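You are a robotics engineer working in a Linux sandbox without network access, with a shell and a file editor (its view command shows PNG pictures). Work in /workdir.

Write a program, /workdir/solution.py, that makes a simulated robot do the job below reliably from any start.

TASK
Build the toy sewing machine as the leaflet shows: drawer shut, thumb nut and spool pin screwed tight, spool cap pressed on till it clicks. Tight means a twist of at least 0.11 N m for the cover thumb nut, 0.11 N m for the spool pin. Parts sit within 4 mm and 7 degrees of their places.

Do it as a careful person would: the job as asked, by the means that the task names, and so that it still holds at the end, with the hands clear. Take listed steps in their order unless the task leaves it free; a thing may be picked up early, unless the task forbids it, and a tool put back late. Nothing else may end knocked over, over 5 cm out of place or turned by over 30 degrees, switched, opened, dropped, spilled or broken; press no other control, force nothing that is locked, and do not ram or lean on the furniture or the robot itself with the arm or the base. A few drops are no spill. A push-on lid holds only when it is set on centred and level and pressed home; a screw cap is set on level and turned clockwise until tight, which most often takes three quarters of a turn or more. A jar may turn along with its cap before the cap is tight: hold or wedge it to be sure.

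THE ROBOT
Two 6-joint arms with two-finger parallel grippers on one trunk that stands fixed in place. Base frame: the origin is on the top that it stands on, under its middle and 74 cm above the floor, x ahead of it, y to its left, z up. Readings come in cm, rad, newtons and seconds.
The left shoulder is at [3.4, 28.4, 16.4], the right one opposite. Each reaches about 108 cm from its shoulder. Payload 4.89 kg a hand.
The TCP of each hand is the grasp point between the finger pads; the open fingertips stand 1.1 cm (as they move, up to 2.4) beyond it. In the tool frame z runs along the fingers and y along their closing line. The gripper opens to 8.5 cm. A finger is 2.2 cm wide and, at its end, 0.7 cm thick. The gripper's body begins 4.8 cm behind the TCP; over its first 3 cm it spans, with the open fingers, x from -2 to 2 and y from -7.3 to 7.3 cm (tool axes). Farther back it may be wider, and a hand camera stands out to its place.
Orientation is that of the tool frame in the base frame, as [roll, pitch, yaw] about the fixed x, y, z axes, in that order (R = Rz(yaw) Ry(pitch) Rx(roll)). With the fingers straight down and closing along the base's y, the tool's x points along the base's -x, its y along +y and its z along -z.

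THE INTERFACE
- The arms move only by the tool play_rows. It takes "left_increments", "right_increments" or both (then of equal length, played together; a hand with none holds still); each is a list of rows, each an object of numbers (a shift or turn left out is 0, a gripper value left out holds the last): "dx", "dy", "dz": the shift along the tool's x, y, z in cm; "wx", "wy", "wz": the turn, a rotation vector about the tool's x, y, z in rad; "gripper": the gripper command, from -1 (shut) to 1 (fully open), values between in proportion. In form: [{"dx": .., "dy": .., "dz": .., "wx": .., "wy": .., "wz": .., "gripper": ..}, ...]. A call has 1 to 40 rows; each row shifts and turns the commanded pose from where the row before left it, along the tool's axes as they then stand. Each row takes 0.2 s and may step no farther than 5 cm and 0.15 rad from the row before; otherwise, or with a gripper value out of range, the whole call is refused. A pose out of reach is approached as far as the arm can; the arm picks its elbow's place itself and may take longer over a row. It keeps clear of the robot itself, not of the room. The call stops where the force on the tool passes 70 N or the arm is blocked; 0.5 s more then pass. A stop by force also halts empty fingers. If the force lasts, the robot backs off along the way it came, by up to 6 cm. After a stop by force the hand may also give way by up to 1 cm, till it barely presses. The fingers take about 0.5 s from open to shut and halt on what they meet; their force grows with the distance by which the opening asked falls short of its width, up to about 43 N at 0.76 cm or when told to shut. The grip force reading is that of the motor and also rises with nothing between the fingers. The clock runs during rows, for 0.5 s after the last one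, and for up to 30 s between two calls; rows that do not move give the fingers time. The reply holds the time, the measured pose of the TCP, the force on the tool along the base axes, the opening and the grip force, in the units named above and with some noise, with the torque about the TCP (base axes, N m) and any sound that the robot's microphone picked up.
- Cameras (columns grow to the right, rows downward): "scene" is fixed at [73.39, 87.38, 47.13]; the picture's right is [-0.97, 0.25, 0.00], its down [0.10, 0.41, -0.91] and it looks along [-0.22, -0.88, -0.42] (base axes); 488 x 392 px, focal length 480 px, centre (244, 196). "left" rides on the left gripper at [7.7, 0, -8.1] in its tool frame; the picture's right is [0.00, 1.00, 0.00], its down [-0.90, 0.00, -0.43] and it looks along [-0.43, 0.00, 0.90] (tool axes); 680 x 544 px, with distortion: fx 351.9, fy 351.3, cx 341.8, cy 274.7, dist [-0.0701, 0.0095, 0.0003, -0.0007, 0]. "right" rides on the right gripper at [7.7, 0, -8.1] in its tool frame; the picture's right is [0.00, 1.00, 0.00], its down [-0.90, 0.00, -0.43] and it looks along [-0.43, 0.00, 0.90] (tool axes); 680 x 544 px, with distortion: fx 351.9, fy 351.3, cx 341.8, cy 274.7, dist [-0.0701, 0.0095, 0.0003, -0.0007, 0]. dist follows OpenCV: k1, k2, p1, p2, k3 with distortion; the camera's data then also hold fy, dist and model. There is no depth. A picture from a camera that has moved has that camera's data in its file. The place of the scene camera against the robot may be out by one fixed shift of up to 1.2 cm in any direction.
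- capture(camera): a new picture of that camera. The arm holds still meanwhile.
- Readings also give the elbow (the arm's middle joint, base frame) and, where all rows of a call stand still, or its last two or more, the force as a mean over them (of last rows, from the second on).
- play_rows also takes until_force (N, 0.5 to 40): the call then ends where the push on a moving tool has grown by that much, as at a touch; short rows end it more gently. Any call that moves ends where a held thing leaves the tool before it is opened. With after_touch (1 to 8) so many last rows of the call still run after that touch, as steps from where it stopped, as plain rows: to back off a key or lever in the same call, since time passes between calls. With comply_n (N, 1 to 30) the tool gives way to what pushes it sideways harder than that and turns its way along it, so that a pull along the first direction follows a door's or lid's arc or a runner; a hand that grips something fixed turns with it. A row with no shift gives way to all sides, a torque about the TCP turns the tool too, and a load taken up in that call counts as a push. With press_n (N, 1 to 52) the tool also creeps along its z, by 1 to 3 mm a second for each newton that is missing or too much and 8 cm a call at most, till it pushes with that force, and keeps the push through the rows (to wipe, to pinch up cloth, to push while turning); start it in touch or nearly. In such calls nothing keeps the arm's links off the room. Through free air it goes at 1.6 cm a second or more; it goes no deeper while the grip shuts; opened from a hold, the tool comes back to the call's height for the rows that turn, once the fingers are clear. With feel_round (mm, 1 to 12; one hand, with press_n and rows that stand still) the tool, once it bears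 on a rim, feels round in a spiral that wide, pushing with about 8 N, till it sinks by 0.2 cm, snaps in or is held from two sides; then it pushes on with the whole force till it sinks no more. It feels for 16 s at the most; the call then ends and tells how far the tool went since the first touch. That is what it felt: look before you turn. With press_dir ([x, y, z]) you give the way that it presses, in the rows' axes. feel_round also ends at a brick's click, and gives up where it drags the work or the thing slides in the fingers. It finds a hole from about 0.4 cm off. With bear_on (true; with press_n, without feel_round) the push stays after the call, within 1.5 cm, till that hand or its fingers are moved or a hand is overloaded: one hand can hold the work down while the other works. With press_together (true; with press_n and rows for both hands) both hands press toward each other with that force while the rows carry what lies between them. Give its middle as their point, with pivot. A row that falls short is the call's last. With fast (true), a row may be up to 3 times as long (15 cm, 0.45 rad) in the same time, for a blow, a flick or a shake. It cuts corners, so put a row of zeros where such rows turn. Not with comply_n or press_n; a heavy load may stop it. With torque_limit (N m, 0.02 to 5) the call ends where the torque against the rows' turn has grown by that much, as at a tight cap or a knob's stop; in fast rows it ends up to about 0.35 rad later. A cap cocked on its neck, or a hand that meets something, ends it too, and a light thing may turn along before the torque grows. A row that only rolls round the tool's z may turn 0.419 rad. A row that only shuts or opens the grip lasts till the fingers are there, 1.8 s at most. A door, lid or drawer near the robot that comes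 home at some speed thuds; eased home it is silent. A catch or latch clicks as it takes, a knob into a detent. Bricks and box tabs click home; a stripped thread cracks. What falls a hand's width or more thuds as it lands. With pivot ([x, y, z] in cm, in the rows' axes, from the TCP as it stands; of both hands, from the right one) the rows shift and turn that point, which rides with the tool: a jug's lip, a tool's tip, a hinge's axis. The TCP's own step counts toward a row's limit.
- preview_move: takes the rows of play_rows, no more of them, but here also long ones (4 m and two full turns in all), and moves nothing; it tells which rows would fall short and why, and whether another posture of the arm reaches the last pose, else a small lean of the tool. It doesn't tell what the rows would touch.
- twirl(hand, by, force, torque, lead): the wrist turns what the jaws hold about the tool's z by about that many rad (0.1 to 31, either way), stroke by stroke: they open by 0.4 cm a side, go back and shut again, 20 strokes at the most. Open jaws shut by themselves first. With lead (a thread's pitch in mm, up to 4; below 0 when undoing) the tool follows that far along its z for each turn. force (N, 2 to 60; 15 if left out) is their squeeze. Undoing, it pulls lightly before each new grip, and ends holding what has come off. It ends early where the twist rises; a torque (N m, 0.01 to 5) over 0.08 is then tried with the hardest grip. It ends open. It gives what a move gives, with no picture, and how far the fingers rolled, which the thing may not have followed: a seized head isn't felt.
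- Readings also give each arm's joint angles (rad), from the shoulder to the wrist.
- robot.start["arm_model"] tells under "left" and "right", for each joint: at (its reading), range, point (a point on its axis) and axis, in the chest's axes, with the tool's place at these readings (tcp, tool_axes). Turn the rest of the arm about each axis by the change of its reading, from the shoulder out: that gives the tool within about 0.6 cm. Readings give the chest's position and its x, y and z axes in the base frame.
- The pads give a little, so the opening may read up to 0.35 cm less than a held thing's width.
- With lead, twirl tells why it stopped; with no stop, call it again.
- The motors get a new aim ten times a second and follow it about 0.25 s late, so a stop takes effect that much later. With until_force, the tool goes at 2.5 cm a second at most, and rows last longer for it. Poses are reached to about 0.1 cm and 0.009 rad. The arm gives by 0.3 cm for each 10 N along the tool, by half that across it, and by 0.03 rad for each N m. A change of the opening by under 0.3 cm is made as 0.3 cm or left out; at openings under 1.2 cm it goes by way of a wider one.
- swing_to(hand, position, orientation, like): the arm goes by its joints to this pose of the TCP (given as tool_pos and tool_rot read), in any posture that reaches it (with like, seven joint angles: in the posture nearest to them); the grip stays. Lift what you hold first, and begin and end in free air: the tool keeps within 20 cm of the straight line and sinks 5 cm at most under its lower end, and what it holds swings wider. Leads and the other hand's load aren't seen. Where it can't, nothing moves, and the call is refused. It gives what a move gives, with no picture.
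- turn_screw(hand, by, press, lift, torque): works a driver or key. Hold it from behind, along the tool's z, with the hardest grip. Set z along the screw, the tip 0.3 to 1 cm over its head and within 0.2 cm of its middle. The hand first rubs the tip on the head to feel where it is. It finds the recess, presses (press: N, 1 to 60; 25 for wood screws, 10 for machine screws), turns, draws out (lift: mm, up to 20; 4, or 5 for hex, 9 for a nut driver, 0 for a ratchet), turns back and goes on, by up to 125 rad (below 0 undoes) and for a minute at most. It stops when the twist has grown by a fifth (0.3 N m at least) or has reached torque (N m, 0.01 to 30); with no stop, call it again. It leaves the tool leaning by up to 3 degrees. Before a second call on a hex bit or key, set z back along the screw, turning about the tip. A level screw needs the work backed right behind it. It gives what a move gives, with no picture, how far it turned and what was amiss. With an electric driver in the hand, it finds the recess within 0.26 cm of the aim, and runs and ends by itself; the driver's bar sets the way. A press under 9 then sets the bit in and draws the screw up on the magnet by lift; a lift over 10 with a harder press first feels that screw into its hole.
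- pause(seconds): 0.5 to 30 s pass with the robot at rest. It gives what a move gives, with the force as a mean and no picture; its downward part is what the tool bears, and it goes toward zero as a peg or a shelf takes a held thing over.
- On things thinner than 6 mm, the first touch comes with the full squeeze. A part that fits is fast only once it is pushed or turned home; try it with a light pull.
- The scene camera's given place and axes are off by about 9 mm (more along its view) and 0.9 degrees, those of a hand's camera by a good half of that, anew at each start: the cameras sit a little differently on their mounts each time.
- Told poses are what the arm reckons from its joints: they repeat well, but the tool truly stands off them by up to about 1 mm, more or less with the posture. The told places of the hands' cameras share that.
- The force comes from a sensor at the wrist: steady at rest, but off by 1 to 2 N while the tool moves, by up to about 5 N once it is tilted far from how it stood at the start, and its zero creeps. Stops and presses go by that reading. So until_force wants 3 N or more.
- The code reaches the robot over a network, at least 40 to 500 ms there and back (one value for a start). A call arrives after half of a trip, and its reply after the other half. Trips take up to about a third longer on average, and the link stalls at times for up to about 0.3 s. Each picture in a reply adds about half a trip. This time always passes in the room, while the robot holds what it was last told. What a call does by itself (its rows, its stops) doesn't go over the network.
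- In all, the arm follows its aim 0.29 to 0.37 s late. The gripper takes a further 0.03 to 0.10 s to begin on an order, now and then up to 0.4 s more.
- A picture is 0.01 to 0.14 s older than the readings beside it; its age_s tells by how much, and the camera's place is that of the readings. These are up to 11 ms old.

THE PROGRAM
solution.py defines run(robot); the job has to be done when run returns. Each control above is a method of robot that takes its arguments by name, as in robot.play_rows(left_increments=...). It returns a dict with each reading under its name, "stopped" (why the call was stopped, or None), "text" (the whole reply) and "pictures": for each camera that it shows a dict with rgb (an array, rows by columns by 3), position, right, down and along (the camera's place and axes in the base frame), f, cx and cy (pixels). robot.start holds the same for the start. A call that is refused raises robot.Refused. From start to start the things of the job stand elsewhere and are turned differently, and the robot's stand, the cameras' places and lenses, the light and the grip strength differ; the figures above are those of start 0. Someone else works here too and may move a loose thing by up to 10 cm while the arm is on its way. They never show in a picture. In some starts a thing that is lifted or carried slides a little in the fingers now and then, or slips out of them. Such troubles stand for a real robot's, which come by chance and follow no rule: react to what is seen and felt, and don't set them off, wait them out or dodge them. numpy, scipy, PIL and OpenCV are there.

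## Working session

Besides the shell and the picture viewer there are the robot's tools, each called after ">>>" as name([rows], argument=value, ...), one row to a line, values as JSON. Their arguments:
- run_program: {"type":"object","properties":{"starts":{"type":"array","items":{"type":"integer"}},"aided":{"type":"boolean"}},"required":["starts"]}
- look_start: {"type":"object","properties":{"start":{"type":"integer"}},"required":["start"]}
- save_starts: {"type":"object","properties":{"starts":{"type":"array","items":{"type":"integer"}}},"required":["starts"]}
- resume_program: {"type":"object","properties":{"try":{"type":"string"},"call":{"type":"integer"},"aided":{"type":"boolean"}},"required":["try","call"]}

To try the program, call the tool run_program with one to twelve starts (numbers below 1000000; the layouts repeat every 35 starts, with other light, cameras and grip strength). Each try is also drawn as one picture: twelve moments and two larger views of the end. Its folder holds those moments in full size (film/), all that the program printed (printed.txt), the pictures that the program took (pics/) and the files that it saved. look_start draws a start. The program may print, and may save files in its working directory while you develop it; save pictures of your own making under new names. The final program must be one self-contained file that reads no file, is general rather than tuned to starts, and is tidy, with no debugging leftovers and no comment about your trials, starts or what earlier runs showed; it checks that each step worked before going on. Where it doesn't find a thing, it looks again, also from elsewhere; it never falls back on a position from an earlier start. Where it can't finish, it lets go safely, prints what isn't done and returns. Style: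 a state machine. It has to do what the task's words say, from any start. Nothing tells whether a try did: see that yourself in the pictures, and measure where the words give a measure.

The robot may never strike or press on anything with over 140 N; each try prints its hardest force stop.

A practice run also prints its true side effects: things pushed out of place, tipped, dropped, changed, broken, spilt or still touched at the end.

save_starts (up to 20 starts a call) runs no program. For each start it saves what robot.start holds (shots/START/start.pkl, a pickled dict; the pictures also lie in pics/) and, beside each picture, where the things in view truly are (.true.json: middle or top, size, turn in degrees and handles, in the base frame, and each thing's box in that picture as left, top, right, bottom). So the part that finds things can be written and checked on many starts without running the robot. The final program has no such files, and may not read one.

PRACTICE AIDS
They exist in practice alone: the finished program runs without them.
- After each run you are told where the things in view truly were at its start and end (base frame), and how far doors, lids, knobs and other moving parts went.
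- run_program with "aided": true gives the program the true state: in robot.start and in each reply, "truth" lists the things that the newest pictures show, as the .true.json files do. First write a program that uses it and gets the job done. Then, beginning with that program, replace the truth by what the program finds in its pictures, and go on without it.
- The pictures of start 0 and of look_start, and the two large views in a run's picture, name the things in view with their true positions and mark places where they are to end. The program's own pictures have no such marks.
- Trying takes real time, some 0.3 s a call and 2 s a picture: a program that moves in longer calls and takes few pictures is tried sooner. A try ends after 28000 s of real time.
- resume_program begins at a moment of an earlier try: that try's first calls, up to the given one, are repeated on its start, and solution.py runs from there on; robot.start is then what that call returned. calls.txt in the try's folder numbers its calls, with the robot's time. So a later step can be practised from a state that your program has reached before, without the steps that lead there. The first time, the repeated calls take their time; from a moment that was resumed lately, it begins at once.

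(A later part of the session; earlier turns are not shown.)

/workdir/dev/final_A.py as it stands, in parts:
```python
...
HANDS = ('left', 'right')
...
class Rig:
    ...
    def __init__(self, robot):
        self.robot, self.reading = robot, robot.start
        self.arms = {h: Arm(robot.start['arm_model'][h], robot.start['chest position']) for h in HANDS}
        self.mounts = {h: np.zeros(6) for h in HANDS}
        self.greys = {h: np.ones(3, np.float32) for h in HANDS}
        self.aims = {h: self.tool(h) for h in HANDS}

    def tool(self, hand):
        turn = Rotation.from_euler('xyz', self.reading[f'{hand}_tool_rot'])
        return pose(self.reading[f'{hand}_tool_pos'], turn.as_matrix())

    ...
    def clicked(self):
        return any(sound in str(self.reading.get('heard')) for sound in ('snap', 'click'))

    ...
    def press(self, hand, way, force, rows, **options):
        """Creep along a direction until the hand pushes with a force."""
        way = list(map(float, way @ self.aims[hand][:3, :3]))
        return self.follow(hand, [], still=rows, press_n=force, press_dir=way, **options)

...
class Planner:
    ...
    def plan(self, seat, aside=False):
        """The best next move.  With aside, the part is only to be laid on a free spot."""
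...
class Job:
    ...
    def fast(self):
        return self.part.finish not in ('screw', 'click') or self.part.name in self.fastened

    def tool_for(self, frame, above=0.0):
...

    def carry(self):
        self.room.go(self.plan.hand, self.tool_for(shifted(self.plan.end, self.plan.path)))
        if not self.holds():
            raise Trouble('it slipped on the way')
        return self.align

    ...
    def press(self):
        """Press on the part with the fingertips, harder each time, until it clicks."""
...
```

```bash
cd /workdir && sed -n 1,60p solution.py && sed -n 1375,1665p solution.py
```

```text
"""Build the toy sewing machine with two arms.

Every thing on the table has a small solid model.  The models are found in the
hand cameras' pictures by their colours, fitted by their edges, and then serve
to plan grips and ways that touch nothing else.  A state machine (class Job)
takes the parts through the leaflet's steps and checks each of them.

Lengths are in cm and angles in rad.  A pose is a 4 x 4 matrix.
"""
import contextlib
import functools
import itertools
from dataclasses import dataclass

import cv2
import numpy as np
from scipy import ndimage
from scipy.spatial import KDTree
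from scipy.spatial.transform import Rotation

# ------------------------------------------------------------------ geometry

EX, EY, EZ = np.eye(3)


def rot(vector):
    """Rotation matrices for rotation vectors."""
    return Rotation.from_rotvec(vector).as_matrix()


def rotvec(matrix):
    return Rotation.from_matrix(matrix).as_rotvec()


def pose(place=(0, 0, 0), axes=np.eye(3)):
    place, axes = np.asarray(place, float), np.asarray(axes, float)
    out = np.zeros(np.broadcast_shapes(place.shape[:-1], axes.shape[:-2]) + (4, 4))
    out[..., :3, :3], out[..., :3, 3], out[..., 3, 3] = axes, place, 1
    return out


def inv(frames):
    return np.linalg.inv(frames)


def put(frames, points):
    """Points of a frame, or of several frames, in the outer frame."""
    return points @ np.swapaxes(frames[..., :3, :3], -1, -2) + frames[..., None, :3, 3]


def shifted(frames, by):
    return pose(by) @ frames


def nudged(frames, twist):
    """Frames shifted by twist[:3] and turned about their origins by twist[3:]."""
    return pose(frames[..., :3, 3] + twist[..., :3], rot(twist[..., 3:]) @ frames[..., :3, :3])


def twist_between(a, b):

# ------------------------------------------------------------- ways and views

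class Trouble(Exception):
    """A step did not go as planned."""


class Lost(Trouble):
    """The part is not where it was thought to be."""


def other(hand):
    return HANDS[1 - HANDS.index(hand)]


def stance(hand, x, y, z, yaw=0.0, lean=0.0):
    """A tool pose given for the left hand; the right hand takes its mirror image."""
    side = 1 if hand == 'left' else -1
    return pose([x, side * y, z], rot(-lean * EY) @ rot(side * yaw * EZ) @ DOWN)


class Room:
    """What stands where, and how the hands get about without touching it."""

    AMPLE = 2.0
    BERTHS = np.linspace((33, 55, 46, 0.6), (36, 27, 46, 0), 8)

    def __init__(self, rig):
        self.rig, self.bodies = rig, {}
        self.loads = {}         # hand: (name, its pose in the tool)
        self.holder = None      # the hand that holds the base down
        self.tucked = True      # whether idle arms keep close in, where no place of the leaflet meets them

    def without(self, *names):
        """The bodies but the named ones, with each load where its hand now has it."""
        for hand, (name, held) in self.loads.items():
            self.bodies[name].pose = self.rig.tool(hand) @ held
        return [body for name, body in self.bodies.items() if name not in names]

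    def clearance(self, points, margins, bodies, table=0.0):
        """For each set of points, the room that it leaves to the table and the bodies."""
        room = np.minimum((points[..., 2] - margins).min(1) - table, self.AMPLE)
        limit = self.AMPLE + np.max(margins)
        lo, hi = points.min(1) - limit, points.max(1) + limit
        for body in bodies:
            corners = put(body.pose, grid(*zip(body.shape.lo, body.shape.hi)))
            near = ((lo < corners.max(0)) & (hi > corners.min(0))).all(1) & (room > -1)
            if near.any():
                room[near] = np.minimum(room[near], (body.distance(points[near], limit) - margins).min(1))
        return room

    def hand_room(self, tools, gap, bodies, table=0.0, rough=False):
        probes = hand_probes(hand_shape(gap), rough)
        return np.concatenate([self.clearance(put(some, probes[:, :3]), probes[:, 3], bodies, table)
                               for some in np.array_split(tools, 1 + len(tools) * len(probes) // 100000)])

    def balls(self, hand, tools):
        """For tool poses: joint angles, centres and radii of the arm's balls, and the room that it leaves itself."""
        joints, centres, slack = self.rig.arms[hand].posture(tools)
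        extra = hand_balls(self.rig.gap(hand))
        centres, radii = np.hstack([centres, put(tools, extra[:, :3])]), np.r_[Arm.RADII, extra[:, 3]]
        trunk = np.maximum(np.abs(centres[..., 1]) - 7, centres[..., 0] - 5.5) - radii
        radii = radii + Arm.SHUNNED * (np.arange(len(radii)) < 14)
        folded = norm(centres[:, 1:9, None] - centres[:, None, 27:]) - radii[1:9, None] - radii[27:]
        return joints, centres, radii, np.min([15 * slack, folded.min((1, 2)), trunk.min(1)], 0)

    def arm_room(self, hand, tools, bodies, beside=None):
        """The room that the arm leaves to the bodies and to the other arm, and its joint angles.

        Seen from above the forearms may not cross, or neither could get out again.
        """
        joints, centres, radii, room = self.balls(hand, tools)
        room = np.minimum(room, self.clearance(centres[:, :len(Arm.RADII)], Arm.RADII, bodies))
        beside = self.rig.tool(other(hand)) if beside is None else beside
        _, far_centres, far_radii, _ = self.balls(other(hand), beside[None])
        for centre, radius in zip(far_centres[0], far_radii):
            room = np.minimum(room, (norm(centres - centre) - radii).min(1) - radius - 1.5)
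        crossing = norm(centres[:, 14:24, None, :2] - far_centres[0, 14:24, :2]).min((1, 2)) - 4
        return np.minimum(room, crossing), joints

    def way_room(self, hand, tools):
        """The room along a way for the arm, the hand and what it holds."""
        name, held = self.loads.get(hand, (None, None))
        bodies = self.without(name)
        arm, joints = self.arm_room(hand, tools, bodies)
        arm[1:][np.abs(np.diff(joints, axis=0)).max(1) > 0.6] = -9
        rooms = [arm, self.hand_room(tools, self.rig.gap(hand), bodies)]
        if name:
            rooms.append(self.clearance(put(tools @ held, thinned(SHAPES[name].skin, 0.5)), 0.1, bodies))
        return np.array(rooms)

    def detours(self, start, end, low):
        """Lists of corners from start to end, the plainest first.  With low, round things rather than over them."""
        def raised(tool, height):
            return shifted(tool, EZ * max(height - tool[2, 3], 0))

        yield [end]
        for above, aside, share in itertools.product((1.5, 5) * low, (0, 6, -6, 11), (0.75, 0.5, 0.25)):
            height = min(start[2, 3], end[2, 3]) + above
            via = shifted(end, (1 - share) * (start - end)[:3, 3] + aside * EX)
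            via[2, 3] = height
            yield [raised(start, height), via, raised(via, end[2, 3] + above), raised(end, end[2, 3] + above), end]
        top = max(start[2, 3], end[2, 3])
        for height in top + np.array([0, 3, 6, 10, 15, 21, 28]):
            yield [raised(start, height), raised(end, height), end]
        dice = np.random.default_rng(0)
        for scatter in np.linspace(0.2, 0.9, 24):
            first, last = (shifted(tool, dice.uniform(3, 24) * unit(dice.normal(0.5 * EZ - tool[:3, 2], scatter)))
                           for tool in (start, end))
            place = (start[:3, 3] + end[:3, 3]) / 2 * EY + dice.uniform([42, -15, 22], [62, 15, 42])
            yield [first, last, end]
            yield [first, pose(place, start[:3, :3]), pose(place, end[:3, :3]), last, end]

    def route(self, hand, end, least):
        """Corners of a clear way to a tool pose, or None."""
        arm, start = self.rig.arms[hand], self.rig.tool(hand)
        ends = np.array([start, end])
        at_ends = np.hstack([self.way_room(hand, tool[None]) for tool in ends])
        if at_ends[0, 1] < min(0, at_ends[0, 0]):
            return None
        best = least, None
        for corners in self.detours(start, end, hand in self.loads):
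            tools = np.vstack([arm.between(a, b, 1.5) for a, b in itertools.pairwise([start, *corners])])
            away = norm(tools[:, None, :3, 3] - ends[:, :3, 3])
            wanted = np.minimum((at_ends[:, None] - 0.15 + 0.3 * np.maximum(away - 5, 0)).min(-1), 1.3)
            room = self.way_room(hand, tools)
            worst = room[room < wanted].min(initial=self.AMPLE)
            if worst > best[0]:
                best = worst, corners
            if worst == self.AMPLE:
                break
        return best[1]

    def go(self, hand, end, still=2, ask=True):
        """Take a hand to a pose by a clear way.  If need be, ask the other hand to make way."""
        ask = ask and self.idle(other(hand))
        corners = self.route(hand, end, 1.0 if ask else 0.1)
        if corners is None and ask:
            with contextlib.suppress(Trouble):
                self.make_way(other(hand))
            corners = self.route(hand, end, 0.1)
        if corners is None:
            raise Trouble(f'no clear way for the {hand} hand')
        rows = []
        for a, b in itertools.pairwise([self.rig.aims[hand], *corners]):
            if norm(twist_between(a, b)) > 1e-4:
                rows += [*self.rig.arms[hand].between(a, b, 2.5 if hand in self.loads else 4.5), b]
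        stopped = self.rig.follow(hand, rows, still=still)
        if stopped or norm(twist_between(self.rig.tool(hand), end) * np.repeat([1, 15], 3)) > 1.2:
            raise Trouble(f'the {hand} hand fell short: {stopped}')

    def clear_line(self, hand, end):
        """Send the other hand away if it is idle and stands in the straight way to a pose."""
        line = self.rig.arms[hand].between(self.rig.tool(hand), end, 1.5)
        if self.idle(other(hand)) and self.arm_room(hand, line, [])[0].min() < 0.6:
            with contextlib.suppress(Trouble):
                self.park(other(hand))

    def slide(self, hand, end, step, still=2, **options):
        """Move a hand straight to a pose, by so much in each row.  Gives why it stopped, or None."""
        self.clear_line(hand, end)
        start = self.rig.aims[hand]
        twist = twist_between(start, end)
        count = 1 + int(max(norm(twist[:3]) / step, norm(twist[3:]) / min(0.06, step / 5)))
        tools = nudged(start, np.linspace(0, 1, count + 1)[1:, None] * twist)
        return self.rig.follow(hand, tools, still, **options)

    def way_out(self, part):
        """The shifts that free a part: out of its holder if it is plugged in there, then upward."""
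        body, holders = self.bodies[part.name], self.bodies['holders']
        skin, shifts = body.skin[::2], []
        legs = [(EZ, 2.5, 0.9, self.without(part.name))]
        if part.plugged and (holders.distance(skin, 1) < -0.25).mean() > 0.03:
            legs.insert(0, (body.pose[:3, 2], 1, 0.4, [holders]))
        for way, least, wanted, bodies in legs:
            lengths = spread(least, 15, 0.25)
            room = self.clearance(skin + sum(shifts) + lengths[:, None, None] * way, 0, bodies)
            shifts.append(way * lengths[np.argmax(room > min(wanted, room.max() - 0.01))])
        return shifts

    def idle(self, hand):
        return hand not in self.loads and hand != self.holder

    def berth(self, hand):
        """Where an idle hand waits: as far out as the leaflet leaves its upper arm room."""
        tools = np.array([stance(hand, *place) for place in self.BERTHS])
        if self.tucked:
            return tools[-1]
        room = self.clearance(self.rig.arms[hand].posture(tools[:-1])[1], Arm.RADII, [self.bodies['leaflet']])
        return tools[np.argmax(np.r_[room > 0.8, True])]

    def yielded(self, hand):
        """Where a hand is once it has made way, if it may."""
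        return self.rig.tool(hand) if hand in self.loads else self.berth(hand)

    def park(self, hand):
        if norm(twist_between(self.rig.tool(hand), self.berth(hand))) > 1:
            self.go(hand, self.berth(hand), still=0, ask=False)

    def make_way(self, hand):
        """Park a hand, after the other one if that bars its way."""
        try:
            self.park(hand)
        except Trouble:
            self.park(other(hand))
            self.park(hand)

    def shape_hand(self, hand, gap):
        """Set an empty hand's opening, higher up if the fingers have no room for that."""
        if abs(gap - self.rig.gap(hand)) > 0.1:
            tools = shifted(self.rig.tool(hand), spread(0, 18, 2)[:, None] * EZ)
            rooms = [self.hand_room(tools, each, self.without()) for each in spread(self.rig.gap(hand), gap, 1.5)]
            first = np.argmax(np.min(rooms, 0) > 0.6)
            if first:
                self.go(hand, tools[first], still=0)
            self.rig.grip(hand, gap)

    def leaflet_place(self):
        """The nearest y for the leaflet's middle that leaves both upper arms room to reach the mat's ends."""
        leaflet, shifts = self.bodies['leaflet'], spread(-20, 20, 0.25)
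        balls = np.vstack([self.rig.arms[hand].posture(stance(hand, x, y, 10)[None])[1]
                           for hand in HANDS for x, y in ((62, 36), (56, 46), (42, 48))])
        room = (leaflet.distance(balls - shifts[:, None, None, None] * EY, 9) - Arm.RADII).min((1, 2))
        return leaflet.centre[1] + shifts[np.argmax(np.minimum(room, self.AMPLE) - 0.01 * np.abs(shifts))]

    def leaflet_shift(self, goal):
        """The shift along the mat that brings the leaflet's middle as near to a y as its way is clear."""
        leaflet = self.bodies['leaflet']
        side = np.sign(goal - leaflet.centre[1])
        shifts = spread(0, goal - leaflet.centre[1], 0.5)[:, None] * self.bodies['mat'].pose[:3, 1]
        heights = spread(0, LEAFLET.hi[2], 2)
        foot = put(leaflet.pose, grid([0], [side * LEAFLET.hi[1]], heights)) * [1, 1, 0] + EZ
        room = self.clearance(foot + shifts[:, None], np.minimum(heights / 2, 5), self.without('leaflet', 'mat'), -9)
        return shifts[np.argmin(np.r_[room[1:] > 0.6, False])]

    def viewpoints(self, hand, points, eyes, away, rise):
        """Tool poses that show points well and from another side than eyes did, with their worth.

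        Away and rise are the spans of the camera's distance and of its angle above the level.
        """
        dice, count, target = np.random.default_rng(len(eyes)), 3000, points.mean(0)
        up, around = dice.uniform(*rise, count), dice.uniform(0, 2 * np.pi, count)
        side = np.c_[np.cos(up) * np.cos(around), np.cos(up) * np.sin(around), np.sin(up)]
        far = dice.uniform(*away, count)
        lean = np.cross(side, EZ) * dice.uniform(-1.1, 0.2, (count, 1)) + dice.normal(0, 0.15, (count, 3)) * [1, 1, 0]
        axes = rot(lean) @ rot(dice.uniform(-np.pi, np.pi, (count, 1)) * EZ) @ DOWN
        tools = pose(target + side * far[:, None], axes) @ pose(-CAMERA_PLACE)
        local = put(inv(tools @ pose(CAMERA_PLACE, rot(-EY * CAMERA_LEAN))), points)
        high, wide = local[..., 0] / np.abs(local[..., 2]), np.abs(local[..., 1] / local[..., 2])
        framed = (local[..., 2] > 0) & (high < 0.68) & (wide < 0.85) & (high > np.where(wide < 0.3, -0.5, -0.1))
        worth = 2 * framed.mean(1) - 0.5 * dot(lean, lean) - 0.5 * np.log(far / away[0])
        balls = hand_balls(self.rig.gap(hand))
        worth -= 0.15 * np.maximum(5 - (put(tools, balls[:, :3])[..., 2] - balls[:, 3]).min(1), 0)
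        if len(eyes):
            worth -= np.max(side @ unit(np.array(eyes) - target).T, 1).clip(0, 1) ** 2
        bodies = self.without()
        pick = np.argsort(-worth)[:1500]
        room, joints = self.arm_room(hand, tools[pick], bodies, self.yielded(other(hand)))
        turn = np.abs(joints - self.rig.arms[hand].posture(self.rig.tool(hand)[None])[0])
        worth[pick] -= 9 * (room < 1.2) + 0.04 * turn.sum(1) + 0.006 * norm(self.rig.tool(hand)[:3, 3] - target)
        pick = pick[np.argsort(-worth[pick])[:400]]
        worth[pick] -= 9 * (self.hand_room(tools[pick], self.rig.gap(hand), bodies, rough=True) < 1.8)
        pick = pick[np.argsort(-worth[pick])[:100]]
        for gap in (self.rig.gap(hand), 2):
            worth[pick] -= 9 * (self.hand_room(tools[pick], gap, bodies) < 1.5)
        sights = np.repeat(target + side[pick] * far[pick, None], len(points), 0), np.tile(points, (len(pick), 1))
        seen = framed[pick].ravel()
        for body in bodies + [self.rig.body(other(hand))] * (other(hand) in self.loads):
            outside = np.tile(body.distance(points, 1) > 0.1, len(pick))
            seen &= ~(outside & body.shape.hides(*(put(inv(body.pose), p) for p in sights[::-1]), 0.1))
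        worth[pick] += 2 * (seen.reshape(len(pick), -1) * 1.0 - framed[pick]).mean(1)
        return [(worth[i], hand, tools[i]) for i in pick[np.argsort(-worth[pick])[:4]] if worth[i] > -3]

    def look(self, points, views=(), hands=HANDS, away=(14, 22), rise=(0.55, 1.2)):
        """Picture points from another side than the views did.  Gives a list of that view, or of none."""
        eyes = [view.pose[:3, 3] for view in views]
        for spans in ((away, rise), ((away[1], 1.6 * away[1]), (rise[0], 1.5))):
            choices = [choice for hand in hands for choice in self.viewpoints(hand, points, eyes, *spans)]
            for _, hand, tool in sorted(choices, key=lambda choice: -choice[0]):
                with contextlib.suppress(Trouble):
                    self.go(hand, tool)
                    return [self.rig.look(hand)]
        return []


# ---------------------------------------------------------------------- grips

STANDOFF, HOVER, LET_GO = 3.0, 1.2, 0.8


@dataclass(eq=False)
```

```bash
cd /workdir && ls dev/src && grep -n "clicked" dev/src/*.py && python3 dev/final.py /tmp/check.py && md5sum /tmp/check.py dev/final_A.py && f=$(grep -l "def click(self)" dev/src/*.py) && grep -n -A8 "def insert" $f && grep -n -A62 "def click(self)" $f; grep -n -B2 -A8 "def call" dev/src/*.py; cat dev/end.py; cat dev/mk.sh; cat dev/shim.py | head -80
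```

```text
10_geometry.py
20_kit.py
30_vision.py
40_hand.py
45_colour.py
50_find.py
60_room.py
70_grips.py
80_job.py
dev/src/40_hand.py:153:    def clicked(self):
dev/src/80_job.py:610:        if self.rig.clicked():
dev/src/80_job.py:657:            if self.rig.clicked():
unused in adjust {'value'}
2639 lines
df8add4ddbb9189cef3cd4243b65e5ec  /tmp/check.py
df8add4ddbb9189cef3cd4243b65e5ec  dev/final_A.py
576:    def insert(self):
577-        part, short = self.part, self.plan.short
578-        for above, step in ((part.depth + 0.7, 0.3), (part.depth + 0.3, 0.15), (part.depth - 0.6, 0.1),
579-                            (1.1, 0.35), (0, 0.12)):
580-            if not self.advance(max(above, short), step):
581-                self.feel()
582-        if self.offset()[0] > short + 0.36 and not self.advance(short, 0.1):
583-            raise Trouble('it sticks short of its seat')
584-        return {'screw': self.screw, 'click': self.click}.get(part.finish, self.release)
607:    def click(self):
608-        self.rig.press(self.plan.hand, -self.way, 25, 12)
609-        dbg('pressed', np.array(self.offset()), self.rig.force(self.plan.hand))
610-        if self.rig.clicked():
611-            self.fastened.add(self.part.name)
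612-        return self.release
613-
614-    def let_go(self):
615-        hand = self.plan.hand
616-        self.room.without()
617-        self.room.loads.pop(hand, None)
618-        self.rig.grip(hand, max(self.plan.grip.width + LET_GO, self.rig.gap(hand)))
619-        self.room.slide(hand, backed(self.rig.tool(hand), STANDOFF), 0.8)
620-        self.unhand_base()
621-
622-    def unhand_base(self):
623-        if self.room.holder:
624-            self.room.slide(self.room.holder, shifted(self.rig.tool(self.room.holder), STANDOFF * EZ), 0.4)
625-        self.room.holder = None
626-
627-    def release(self):
628-        self.let_go()
629-        if self.part.finish == 'click' and self.part.name not in self.fastened:
630-            return self.press
631-        return self.push if self.part.finish == 'shut' else self.check
632-
633-    def outermost(self):
634-        """The middle of the part's face that looks away from its seat."""
635-        skin = self.body.skin
636-        return skin[skin @ self.way > max(skin @ self.way) - 0.1].mean(0)
637-
638-    def push(self):
639-        """Slide the part the rest of its way with the fingertips."""
640-        left = self.offset()[0]
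641-        hand = self.point_at(self.outermost(), -self.way, left, self.part.name)
642-        start = shifted(self.rig.aims[hand], -HOVER * self.way)
643-        if not self.room.slide(hand, shifted(start, -self.way * (left - 0.4)), 0.25, still=0, until_force=4):
644-            self.room.slide(hand, shifted(start, -self.way * (left + 0.2)), 0.06, until_force=4)
645-        dbg('pushed', left, (start - self.rig.tool(hand))[:3, 3] @ self.way, self.rig.force(hand))
646-        self.body.pose = self.seat()
647-        self.room.slide(hand, shifted(self.rig.tool(hand), 2 * self.way), 0.6)
648-        return self.check
649-
650-    def press(self):
651-        """Press on the part with the fingertips, harder each time, until it clicks."""
652-        hand = self.point_at(self.outermost(), -self.way, 0.3, self.part.name)
653-        self.room.slide(hand, shifted(self.rig.aims[hand], -HOVER * self.way), 0.15, until_force=4)
654-        for force in (35, 52):
655-            self.rig.press(hand, -self.way, force, 12)
656-            dbg('fingertip press', self.rig.force(hand))
657-            if self.rig.clicked():
658-                break
659-        self.fastened.add(self.part.name)
660-        self.room.slide(hand, shifted(self.rig.tool(hand), 2.5 * self.way), 0.3)
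661-        return self.check
662-
663-    def square_arm(self):
664-        """The arm has play on the pillar: set its head square over the base before the pin clamps it."""
665-        arm, base, upper = self.bodies['arm'], self.bodies['base'], self.upper
666-        for _ in range(4):
667-            views = self.study(arm, 2)
668-            self.track_machine(views)
669-            lower = [body for body in self.machine if body not in upper]
dev/src/40_hand.py-157-        return Body(hand_shape(self.gap(hand)), self.tool(hand))
dev/src/40_hand.py-158-
dev/src/40_hand.py:159:    def call(self, control, **arguments):
dev/src/40_hand.py-160-        self.reading = getattr(self.robot, control)(**arguments)
dev/src/40_hand.py-161-        return self.reading['stopped']
dev/src/40_hand.py-162-
dev/src/40_hand.py-163-    def follow(self, hand, tools, still=0, gap=None, **options):
dev/src/40_hand.py-164-        """Lead a hand through tool poses.  Gives why it stopped, or None."""
dev/src/40_hand.py-165-        tools = np.array([self.aims[hand], *tools])
dev/src/40_hand.py-166-        rows = [dict(zip(('dx', 'dy', 'dz', 'wx', 'wy', 'wz'), map(float, [*s[:3, 3], *rotvec(s[:3, :3])])))
dev/src/40_hand.py-167-                for s in inv(tools[:-1]) @ tools[1:]] + [{} for _ in range(still)]
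"""true misses at the end, in the base's frame"""
import sys;sys.path.insert(0,'dev')
from lib import *
for run in sys.argv[1:]:
    run=os.path.basename(run);L=load_log('runs/'+run);j=job_at(run,len(L)-1)
    if len(j.seated)<15: continue
    T=truths(L);B=j.bodies['base'].pose
    m={n:(np.array(T[n]['centre'])-Body(p.shape,B@p.seat).centre)@B[:3,:3] for n,p in PARTS.items() if n in T}
    K=[d for c,t,d in pickle.load(open(f'runs/{run}/kept.pkl','rb')) if t=='state']
    head=lambda d:put(inv(d['poses']['base'])@d['poses']['arm'],ARM_HEAD)[0]-ARM_HEAD[0]
    a=[d for d in K if d['part']=='pin' and d['state']=='locate'][-1];b=[d for d in K if d['part']=='presser bar'][0]
    print(run,'head',head(a).round(2),head(b).round(2),{n:v.round(2).tolist() for n,v in m.items() if norm(v)>0.24 and n!='bobbin'})
#!/bin/bash
# mk.sh [extra files]: development build
cd /workdir && cat dev/src/*.py "$@" dev/shim.py > solution.py && python3 -m py_compile solution.py && wc -l solution.py


# ---- development shim
import pickle as _pickle, time as _time, traceback as _tb
_run = run
def _strip(r):
    r = dict(r)
    r['pictures'] = {c: {k: v for k, v in p.items() if k != 'rgb'} for c, p in (r.get('pictures') or {}).items()}
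    return r
class _Logger:
    def __init__(s, robot):
        s._r = robot; s.start = robot.start; s.Refused = robot.Refused; s.log = [('start', {}, _strip(robot.start))]
    def __getattr__(s, name):
        def f(**k):
            try:
                r = getattr(s._r, name)(**k)
            except s.Refused as e:
                s.log.append((name, k, {'refused': str(e)})); raise
            s.log.append((name, k, _strip(r)))
            odd = [l for l in r.get('text', '').split('\n') if l.strip() and not l.startswith(('time', 'left_', 'right_', 'chest', 'truth')) and 'joints allow' not in l]
            if name != 'capture' and (odd or r.get('stopped')):
                h = k.get('hand') or ('left' if 'left_increments' in k else 'right')
                dbg('  >>', name, {a: b for a, b in k.items() if 'incre' not in a}, ' / '.join(odd)[:500] or r.get('stopped'), 'F', r[h + '_wrist_force'], 'gap', r[h + '_finger_gap'])
            return r
        return f
def run(robot):
    global _LOG
    _LOG = _Logger(robot)
    try:
        _run(_LOG)
    except Exception as e:
        print('dev stop' if str(e) == 'dev stop' else _tb.format_exc()[-900:])
    finally:
        _pickle.dump(_LOG.log, open('log.pkl', 'wb'))
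        if _NOTES: open('notes.txt', 'w').write('\n'.join(_NOTES))
        if _KEPT: _pickle.dump(_KEPT, open('kept.pkl', 'wb'))
        print('calls', len(_LOG.log), 'cpu', round(_time.process_time()))
_NOTES = []; _KEPT = []
np.set_printoptions(precision=3, suppress=True, linewidth=200)
def dbg(*a):
    _NOTES.append(f'[{len(_LOG.log) - 1} {_time.process_time():.0f}s] ' + ' '.join(f'{x:.3f}' if isinstance(x, (float, np.floating)) else str(x) for x in a))
def dbg_keep(tag, data):
    _KEPT.append((len(_LOG.log) - 1, tag, _pickle.loads(_pickle.dumps(data))))

def dbg_state(job, state):
    dbg('==', job.part.name if job.part else '', state.__name__)
    pl = job.plan
    dbg_keep('state', dict(state=state.__name__, part=job.part.name if job.part else None, poses={n: b.pose for n, b in job.bodies.items()},
        clutter=[p.at for p in job.bodies['clutter'].shape.pieces] if 'clutter' in job.bodies else None, loads=job.room.loads, mounts=job.rig.mounts, greys=job.rig.greys, seated=job.seated, fastened=job.fastened, more=dict(leaflet_y=job.leaflet_y, leaflet_moves=job.leaflet_moves, aside=job.aside, to_review=job.to_review),
        plan=pl and {**vars(pl), 'grip': vars(pl.grip)}))
    if job.tries >= globals().get('_MAXTRIES', 99) or (job.part and job.part.name == globals().get('_STOP')): raise RuntimeError('dev stop')
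def _restore(job, K):
    shapes = dict(SHAPES, mat=MAT, base=BASE, holders=HOLDERS, leaflet=LEAFLET)
    if K['clutter']: shapes['clutter'] = Shape(*[peg(x, y, 3, 0, 8, 'yellow') for x, y in K['clutter']], step=3)
    job.bodies.update({n: Body(shapes[n], p) for n, p in K['poses'].items()})
    job.room.loads.update(K['loads']); job.seated[:] = K['seated']; job.fastened |= K.get('fastened', set()); job.part = PARTS.get(K['part'])
    for h in HANDS: job.rig.mounts[h][:] = K['mounts'][h]; job.rig.greys[h][:] = K['greys'][h]
    vars(job).update(K.get('more', {})); job.room.tucked = 'leaflet' not in K['poses']
    if K['plan']: job.plan = Plan(**{'path': EZ, 'short': job.part.short, **K['plan'], 'grip': Grip(**K['plan']['grip'])}); job.failed = [job.plan]
```

```bash
cd /workdir && python3 - <<'EOF'
import glob,pickle,os,re
for d in sorted(glob.glob('runs/*')):
    if not (os.path.exists(d+'/log.pkl') and os.path.exists(d+'/notes.txt')): continue
    notes=open(d+'/notes.txt').read()
    if '== cap click' not in notes: continue
    L=pickle.load(open(d+'/log.pkl','rb'))
    heard=[(i,n,r.get('heard'),k.get('press_n')) for i,(n,k,r) in enumerate(L) if r.get('heard') and 'thud' not in str(r.get('heard'))]
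    at=re.findall(r'\[(\d+) \d+s\] == cap click',notes)
    print(os.path.basename(d),'click state at',at,'fingertip',notes.count('fingertip press'),heard)
EOF
```

```text
016_start2 click state at ['282'] fingertip 0 [(283, 'play_rows', 'snap', 25)]
017_start3 click state at ['734'] fingertip 0 [(735, 'play_rows', 'snap', 25)]
017_start9 click state at ['675'] fingertip 0 [(676, 'play_rows', 'snap', 25)]
023_start0 click state at ['665'] fingertip 0 [(666, 'play_rows', 'snap', 25)]
023_start19 click state at ['750'] fingertip 0 [(751, 'play_rows', 'snap', 25)]
024_start1 click state at ['653'] fingertip 0 [(654, 'play_rows', 'snap', 25)]
024_start12 click state at ['791'] fingertip 0 [(792, 'play_rows', 'snap', 25)]
024_start13 click state at ['746'] fingertip 0 [(747, 'play_rows', 'snap', 25)]
027_start10 click state at ['770'] fingertip 0 [(771, 'play_rows', 'snap', 25)]
027_start4 click state at ['661'] fingertip 0 [(662, 'play_rows', 'snap', 25)]
027_start5 click state at ['747'] fingertip 0 [(748, 'play_rows', 'snap', 25)]
028_start16 click state at ['655'] fingertip 0 [(656, 'play_rows', 'snap', 25)]
028_start18 click state at ['678'] fingertip 0 [(679, 'play_rows', 'snap', 25)]
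028_start21 click state at ['712'] fingertip 0 [(713, 'play_rows', 'snap', 25)]
028_start22 click state at ['665'] fingertip 0 [(666, 'play_rows', 'snap', 25)]
029_start11 click state at ['657'] fingertip 0 [(658, 'play_rows', 'snap', 25)]
029_start14 click state at ['698'] fingertip 0 [(699, 'play_rows', 'snap', 25)]
029_start15 click state at ['738'] fingertip 0 [(739, 'play_rows', 'snap', 25)]
029_start17 click state at ['664'] fingertip 0 [(665, 'play_rows', 'snap', 25)]
029_start20 click state at ['665'] fingertip 0 [(666, 'play_rows', 'snap', 25)]
029_start6 click state at ['673'] fingertip 0 [(674, 'play_rows', 'snap', 25)]
029_start7 click state at ['710'] fingertip 0 [(711, 'play_rows', 'snap', 25)]
029_start8 click state at ['637'] fingertip 0 [(638, 'play_rows', 'snap', 25)]
032_start14 click state at ['160'] fingertip 0 [(161, 'play_rows', 'snap', 25)]
033_start10 click state at ['759'] fingertip 0 [(760, 'play_rows', 'snap', 25)]
033_start16 click state at ['712'] fingertip 0 [(713, 'play_rows', 'snap', 25)]
033_start19 click state at ['771'] fingertip 0 [(772, 'play_rows', 'snap', 25)]
033_start23 click state at ['702'] fingertip 0 [(703, 'play_rows', 'snap', 25)]
033_start44 click state at ['725'] fingertip 0 [(726, 'play_rows', 'snap', 25)]
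033_start48 click state at ['883'] fingertip 0 [(884, 'play_rows', 'snap', 25)]
034_start10 click state at ['876'] fingertip 0 [(877, 'play_rows', 'snap', 25)]
034_start16 click state at ['777'] fingertip 0 [(778, 'play_rows', 'snap', 25)]
034_start23 click state at ['714'] fingertip 0 [(715, 'play_rows', 'snap', 25)]
034_start35 click state at ['754'] fingertip 0 [(755, 'play_rows', 'snap', 25)]
034_start36 click state at ['692'] fingertip 0 [(693, 'play_rows', 'snap', 25)]
034_start37 click state at ['670'] fingertip 0 [(671, 'play_rows', 'snap', 25)]
034_start38 click state at ['732'] fingertip 0 [(733, 'play_rows', 'snap', 25)]
034_start47 click state at ['769'] fingertip 0 [(770, 'play_rows', 'snap', 25)]
039_start37 click state at ['651'] fingertip 0 [(652, 'play_rows', 'snap', 25)]
039_start39 click state at ['763'] fingertip 0 [(764, 'play_rows', 'snap', 25)]
039_start40 click state at ['770'] fingertip 0 [(771, 'play_rows', 'snap', 25)]
039_start41 click state at ['698'] fingertip 0 [(699, 'play_rows', 'snap', 25)]
039_start42 click state at ['747'] fingertip 0 [(748, 'play_rows', 'snap', 25)]
039_start43 click state at ['680'] fingertip 0 [(681, 'play_rows', 'snap', 25)]
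```

```bash
cd /workdir && cp -r dev/src dev/src_A && python3 - <<'EOF'
def edit(path,*pairs):
    s=open(path).read()
    for a,b in pairs:
        assert s.count(a)==1,a
        s=s.replace(a,b)
    open(path,'w').write(s)
edit('dev/src/40_hand.py',
("""    def clicked(self):
        return any(sound in str(self.reading.get('heard')) for sound in ('snap', 'click'))

""",""),
("""        self.aims = {h: self.tool(h) for h in HANDS}
""","""        self.aims = {h: self.tool(h) for h in HANDS}
        self.clicked = False    # whether a click has been heard since this was last cleared
"""),
("""        self.reading = getattr(self.robot, control)(**arguments)
""","""        self.reading = getattr(self.robot, control)(**arguments)
        self.clicked |= any(sound in str(self.reading.get('heard')) for sound in ('snap', 'click'))
"""))
edit('dev/src/80_job.py',
("""        return self.part.finish not in ('screw', 'click') or self.part.name in self.fastened
""","""        \"\"\"Whether the part has been felt to go tight or heard to click, where it has to.\"\"\"
        return {'screw': self.part.name in self.fastened, 'click': self.rig.clicked}.get(self.part.finish, True)
"""),
("""    def carry(self):
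""","""    def carry(self):
        self.rig.clicked = False
"""),
("""        if self.rig.clicked():
            self.fastened.add(self.part.name)
        return self.release
""","""        return self.release
"""),
("""        if self.part.finish == 'click' and self.part.name not in self.fastened:
""","""        if self.part.finish == 'click' and not self.fast():
"""),
("""            if self.rig.clicked():
                break
        self.fastened.add(self.part.name)
""","""            if self.fast():
                break
"""),
("self.rig.press(self.plan.hand, -self.way, 25, 12)","self.rig.press(self.plan.hand, -self.way, 25, 16)"))
EOF
python3 dev/final.py && diff dev/final_A.py solution.py; cp solution.py dev/final_B.py; md5sum solution.py; grep -n "value" solution.py; python3 -m py_compile solution.py
```

```text
unused in adjust {'value'}
2637 lines
911a912
>         self.clicked = False    # whether a click has been heard since this was last cleared
920,922d920
<     def clicked(self):
<         return any(sound in str(self.reading.get('heard')) for sound in ('snap', 'click'))
< 
927a926
>         self.clicked |= any(sound in str(self.reading.get('heard')) for sound in ('snap', 'click'))
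2011c2010,2011
<         return self.part.finish not in ('screw', 'click') or self.part.name in self.fastened
---
>         """Whether the part has been felt to go tight or heard to click, where it has to."""
>         return {'screw': self.part.name in self.fastened, 'click': self.rig.clicked}.get(self.part.finish, True)
2343a2344
>         self.rig.clicked = False
2501,2503c2502
<         self.rig.press(self.plan.hand, -self.way, 25, 12)
<         if self.rig.clicked():
<             self.fastened.add(self.part.name)
---
>         self.rig.press(self.plan.hand, -self.way, 25, 16)
2521c2520
<         if self.part.finish == 'click' and self.part.name not in self.fastened:
---
>         if self.part.finish == 'click' and not self.fast():
2547c2546
<             if self.rig.clicked():
---
>             if self.fast():
2549d2547
<         self.fastened.add(self.part.name)
a911c754a6a8a7a129d6326734377443  solution.py
85:    """Evenly spaced values from lo to hi, both included."""
614:    values = cv2.remap(image, padded, None, cv2.INTER_LINEAR, borderMode=cv2.BORDER_REPLICATE)
615:    return values.reshape(-1, *image.shape[2:])[:len(flat)].reshape(*pixels.shape[:-1], *image.shape[2:])
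757:                rows = np.hstack(list(blocks.values()))
763:        for value, step in zip(state, steps):
764:            value += step
1105:            values = self.at(part.paint, points)
1106:            return values[:, :100].mean(1) - 0.6 * values[:, 100:].mean(1)
1300:            if score > least and name not in chosen and not any(overlap(body, b) for b in chosen.values()):
1312:        if score < 0.13 or sunk or any(overlap(body, known) for known in self.known if known.shape in SHAPES.values()):
1335:            known = [body for body in self.known if body is not self.mat] + list(sure.values())
2164:        views, mounts = self.overview(), list(self.rig.mounts.values())
2173:        for part in PARTS.values():
```

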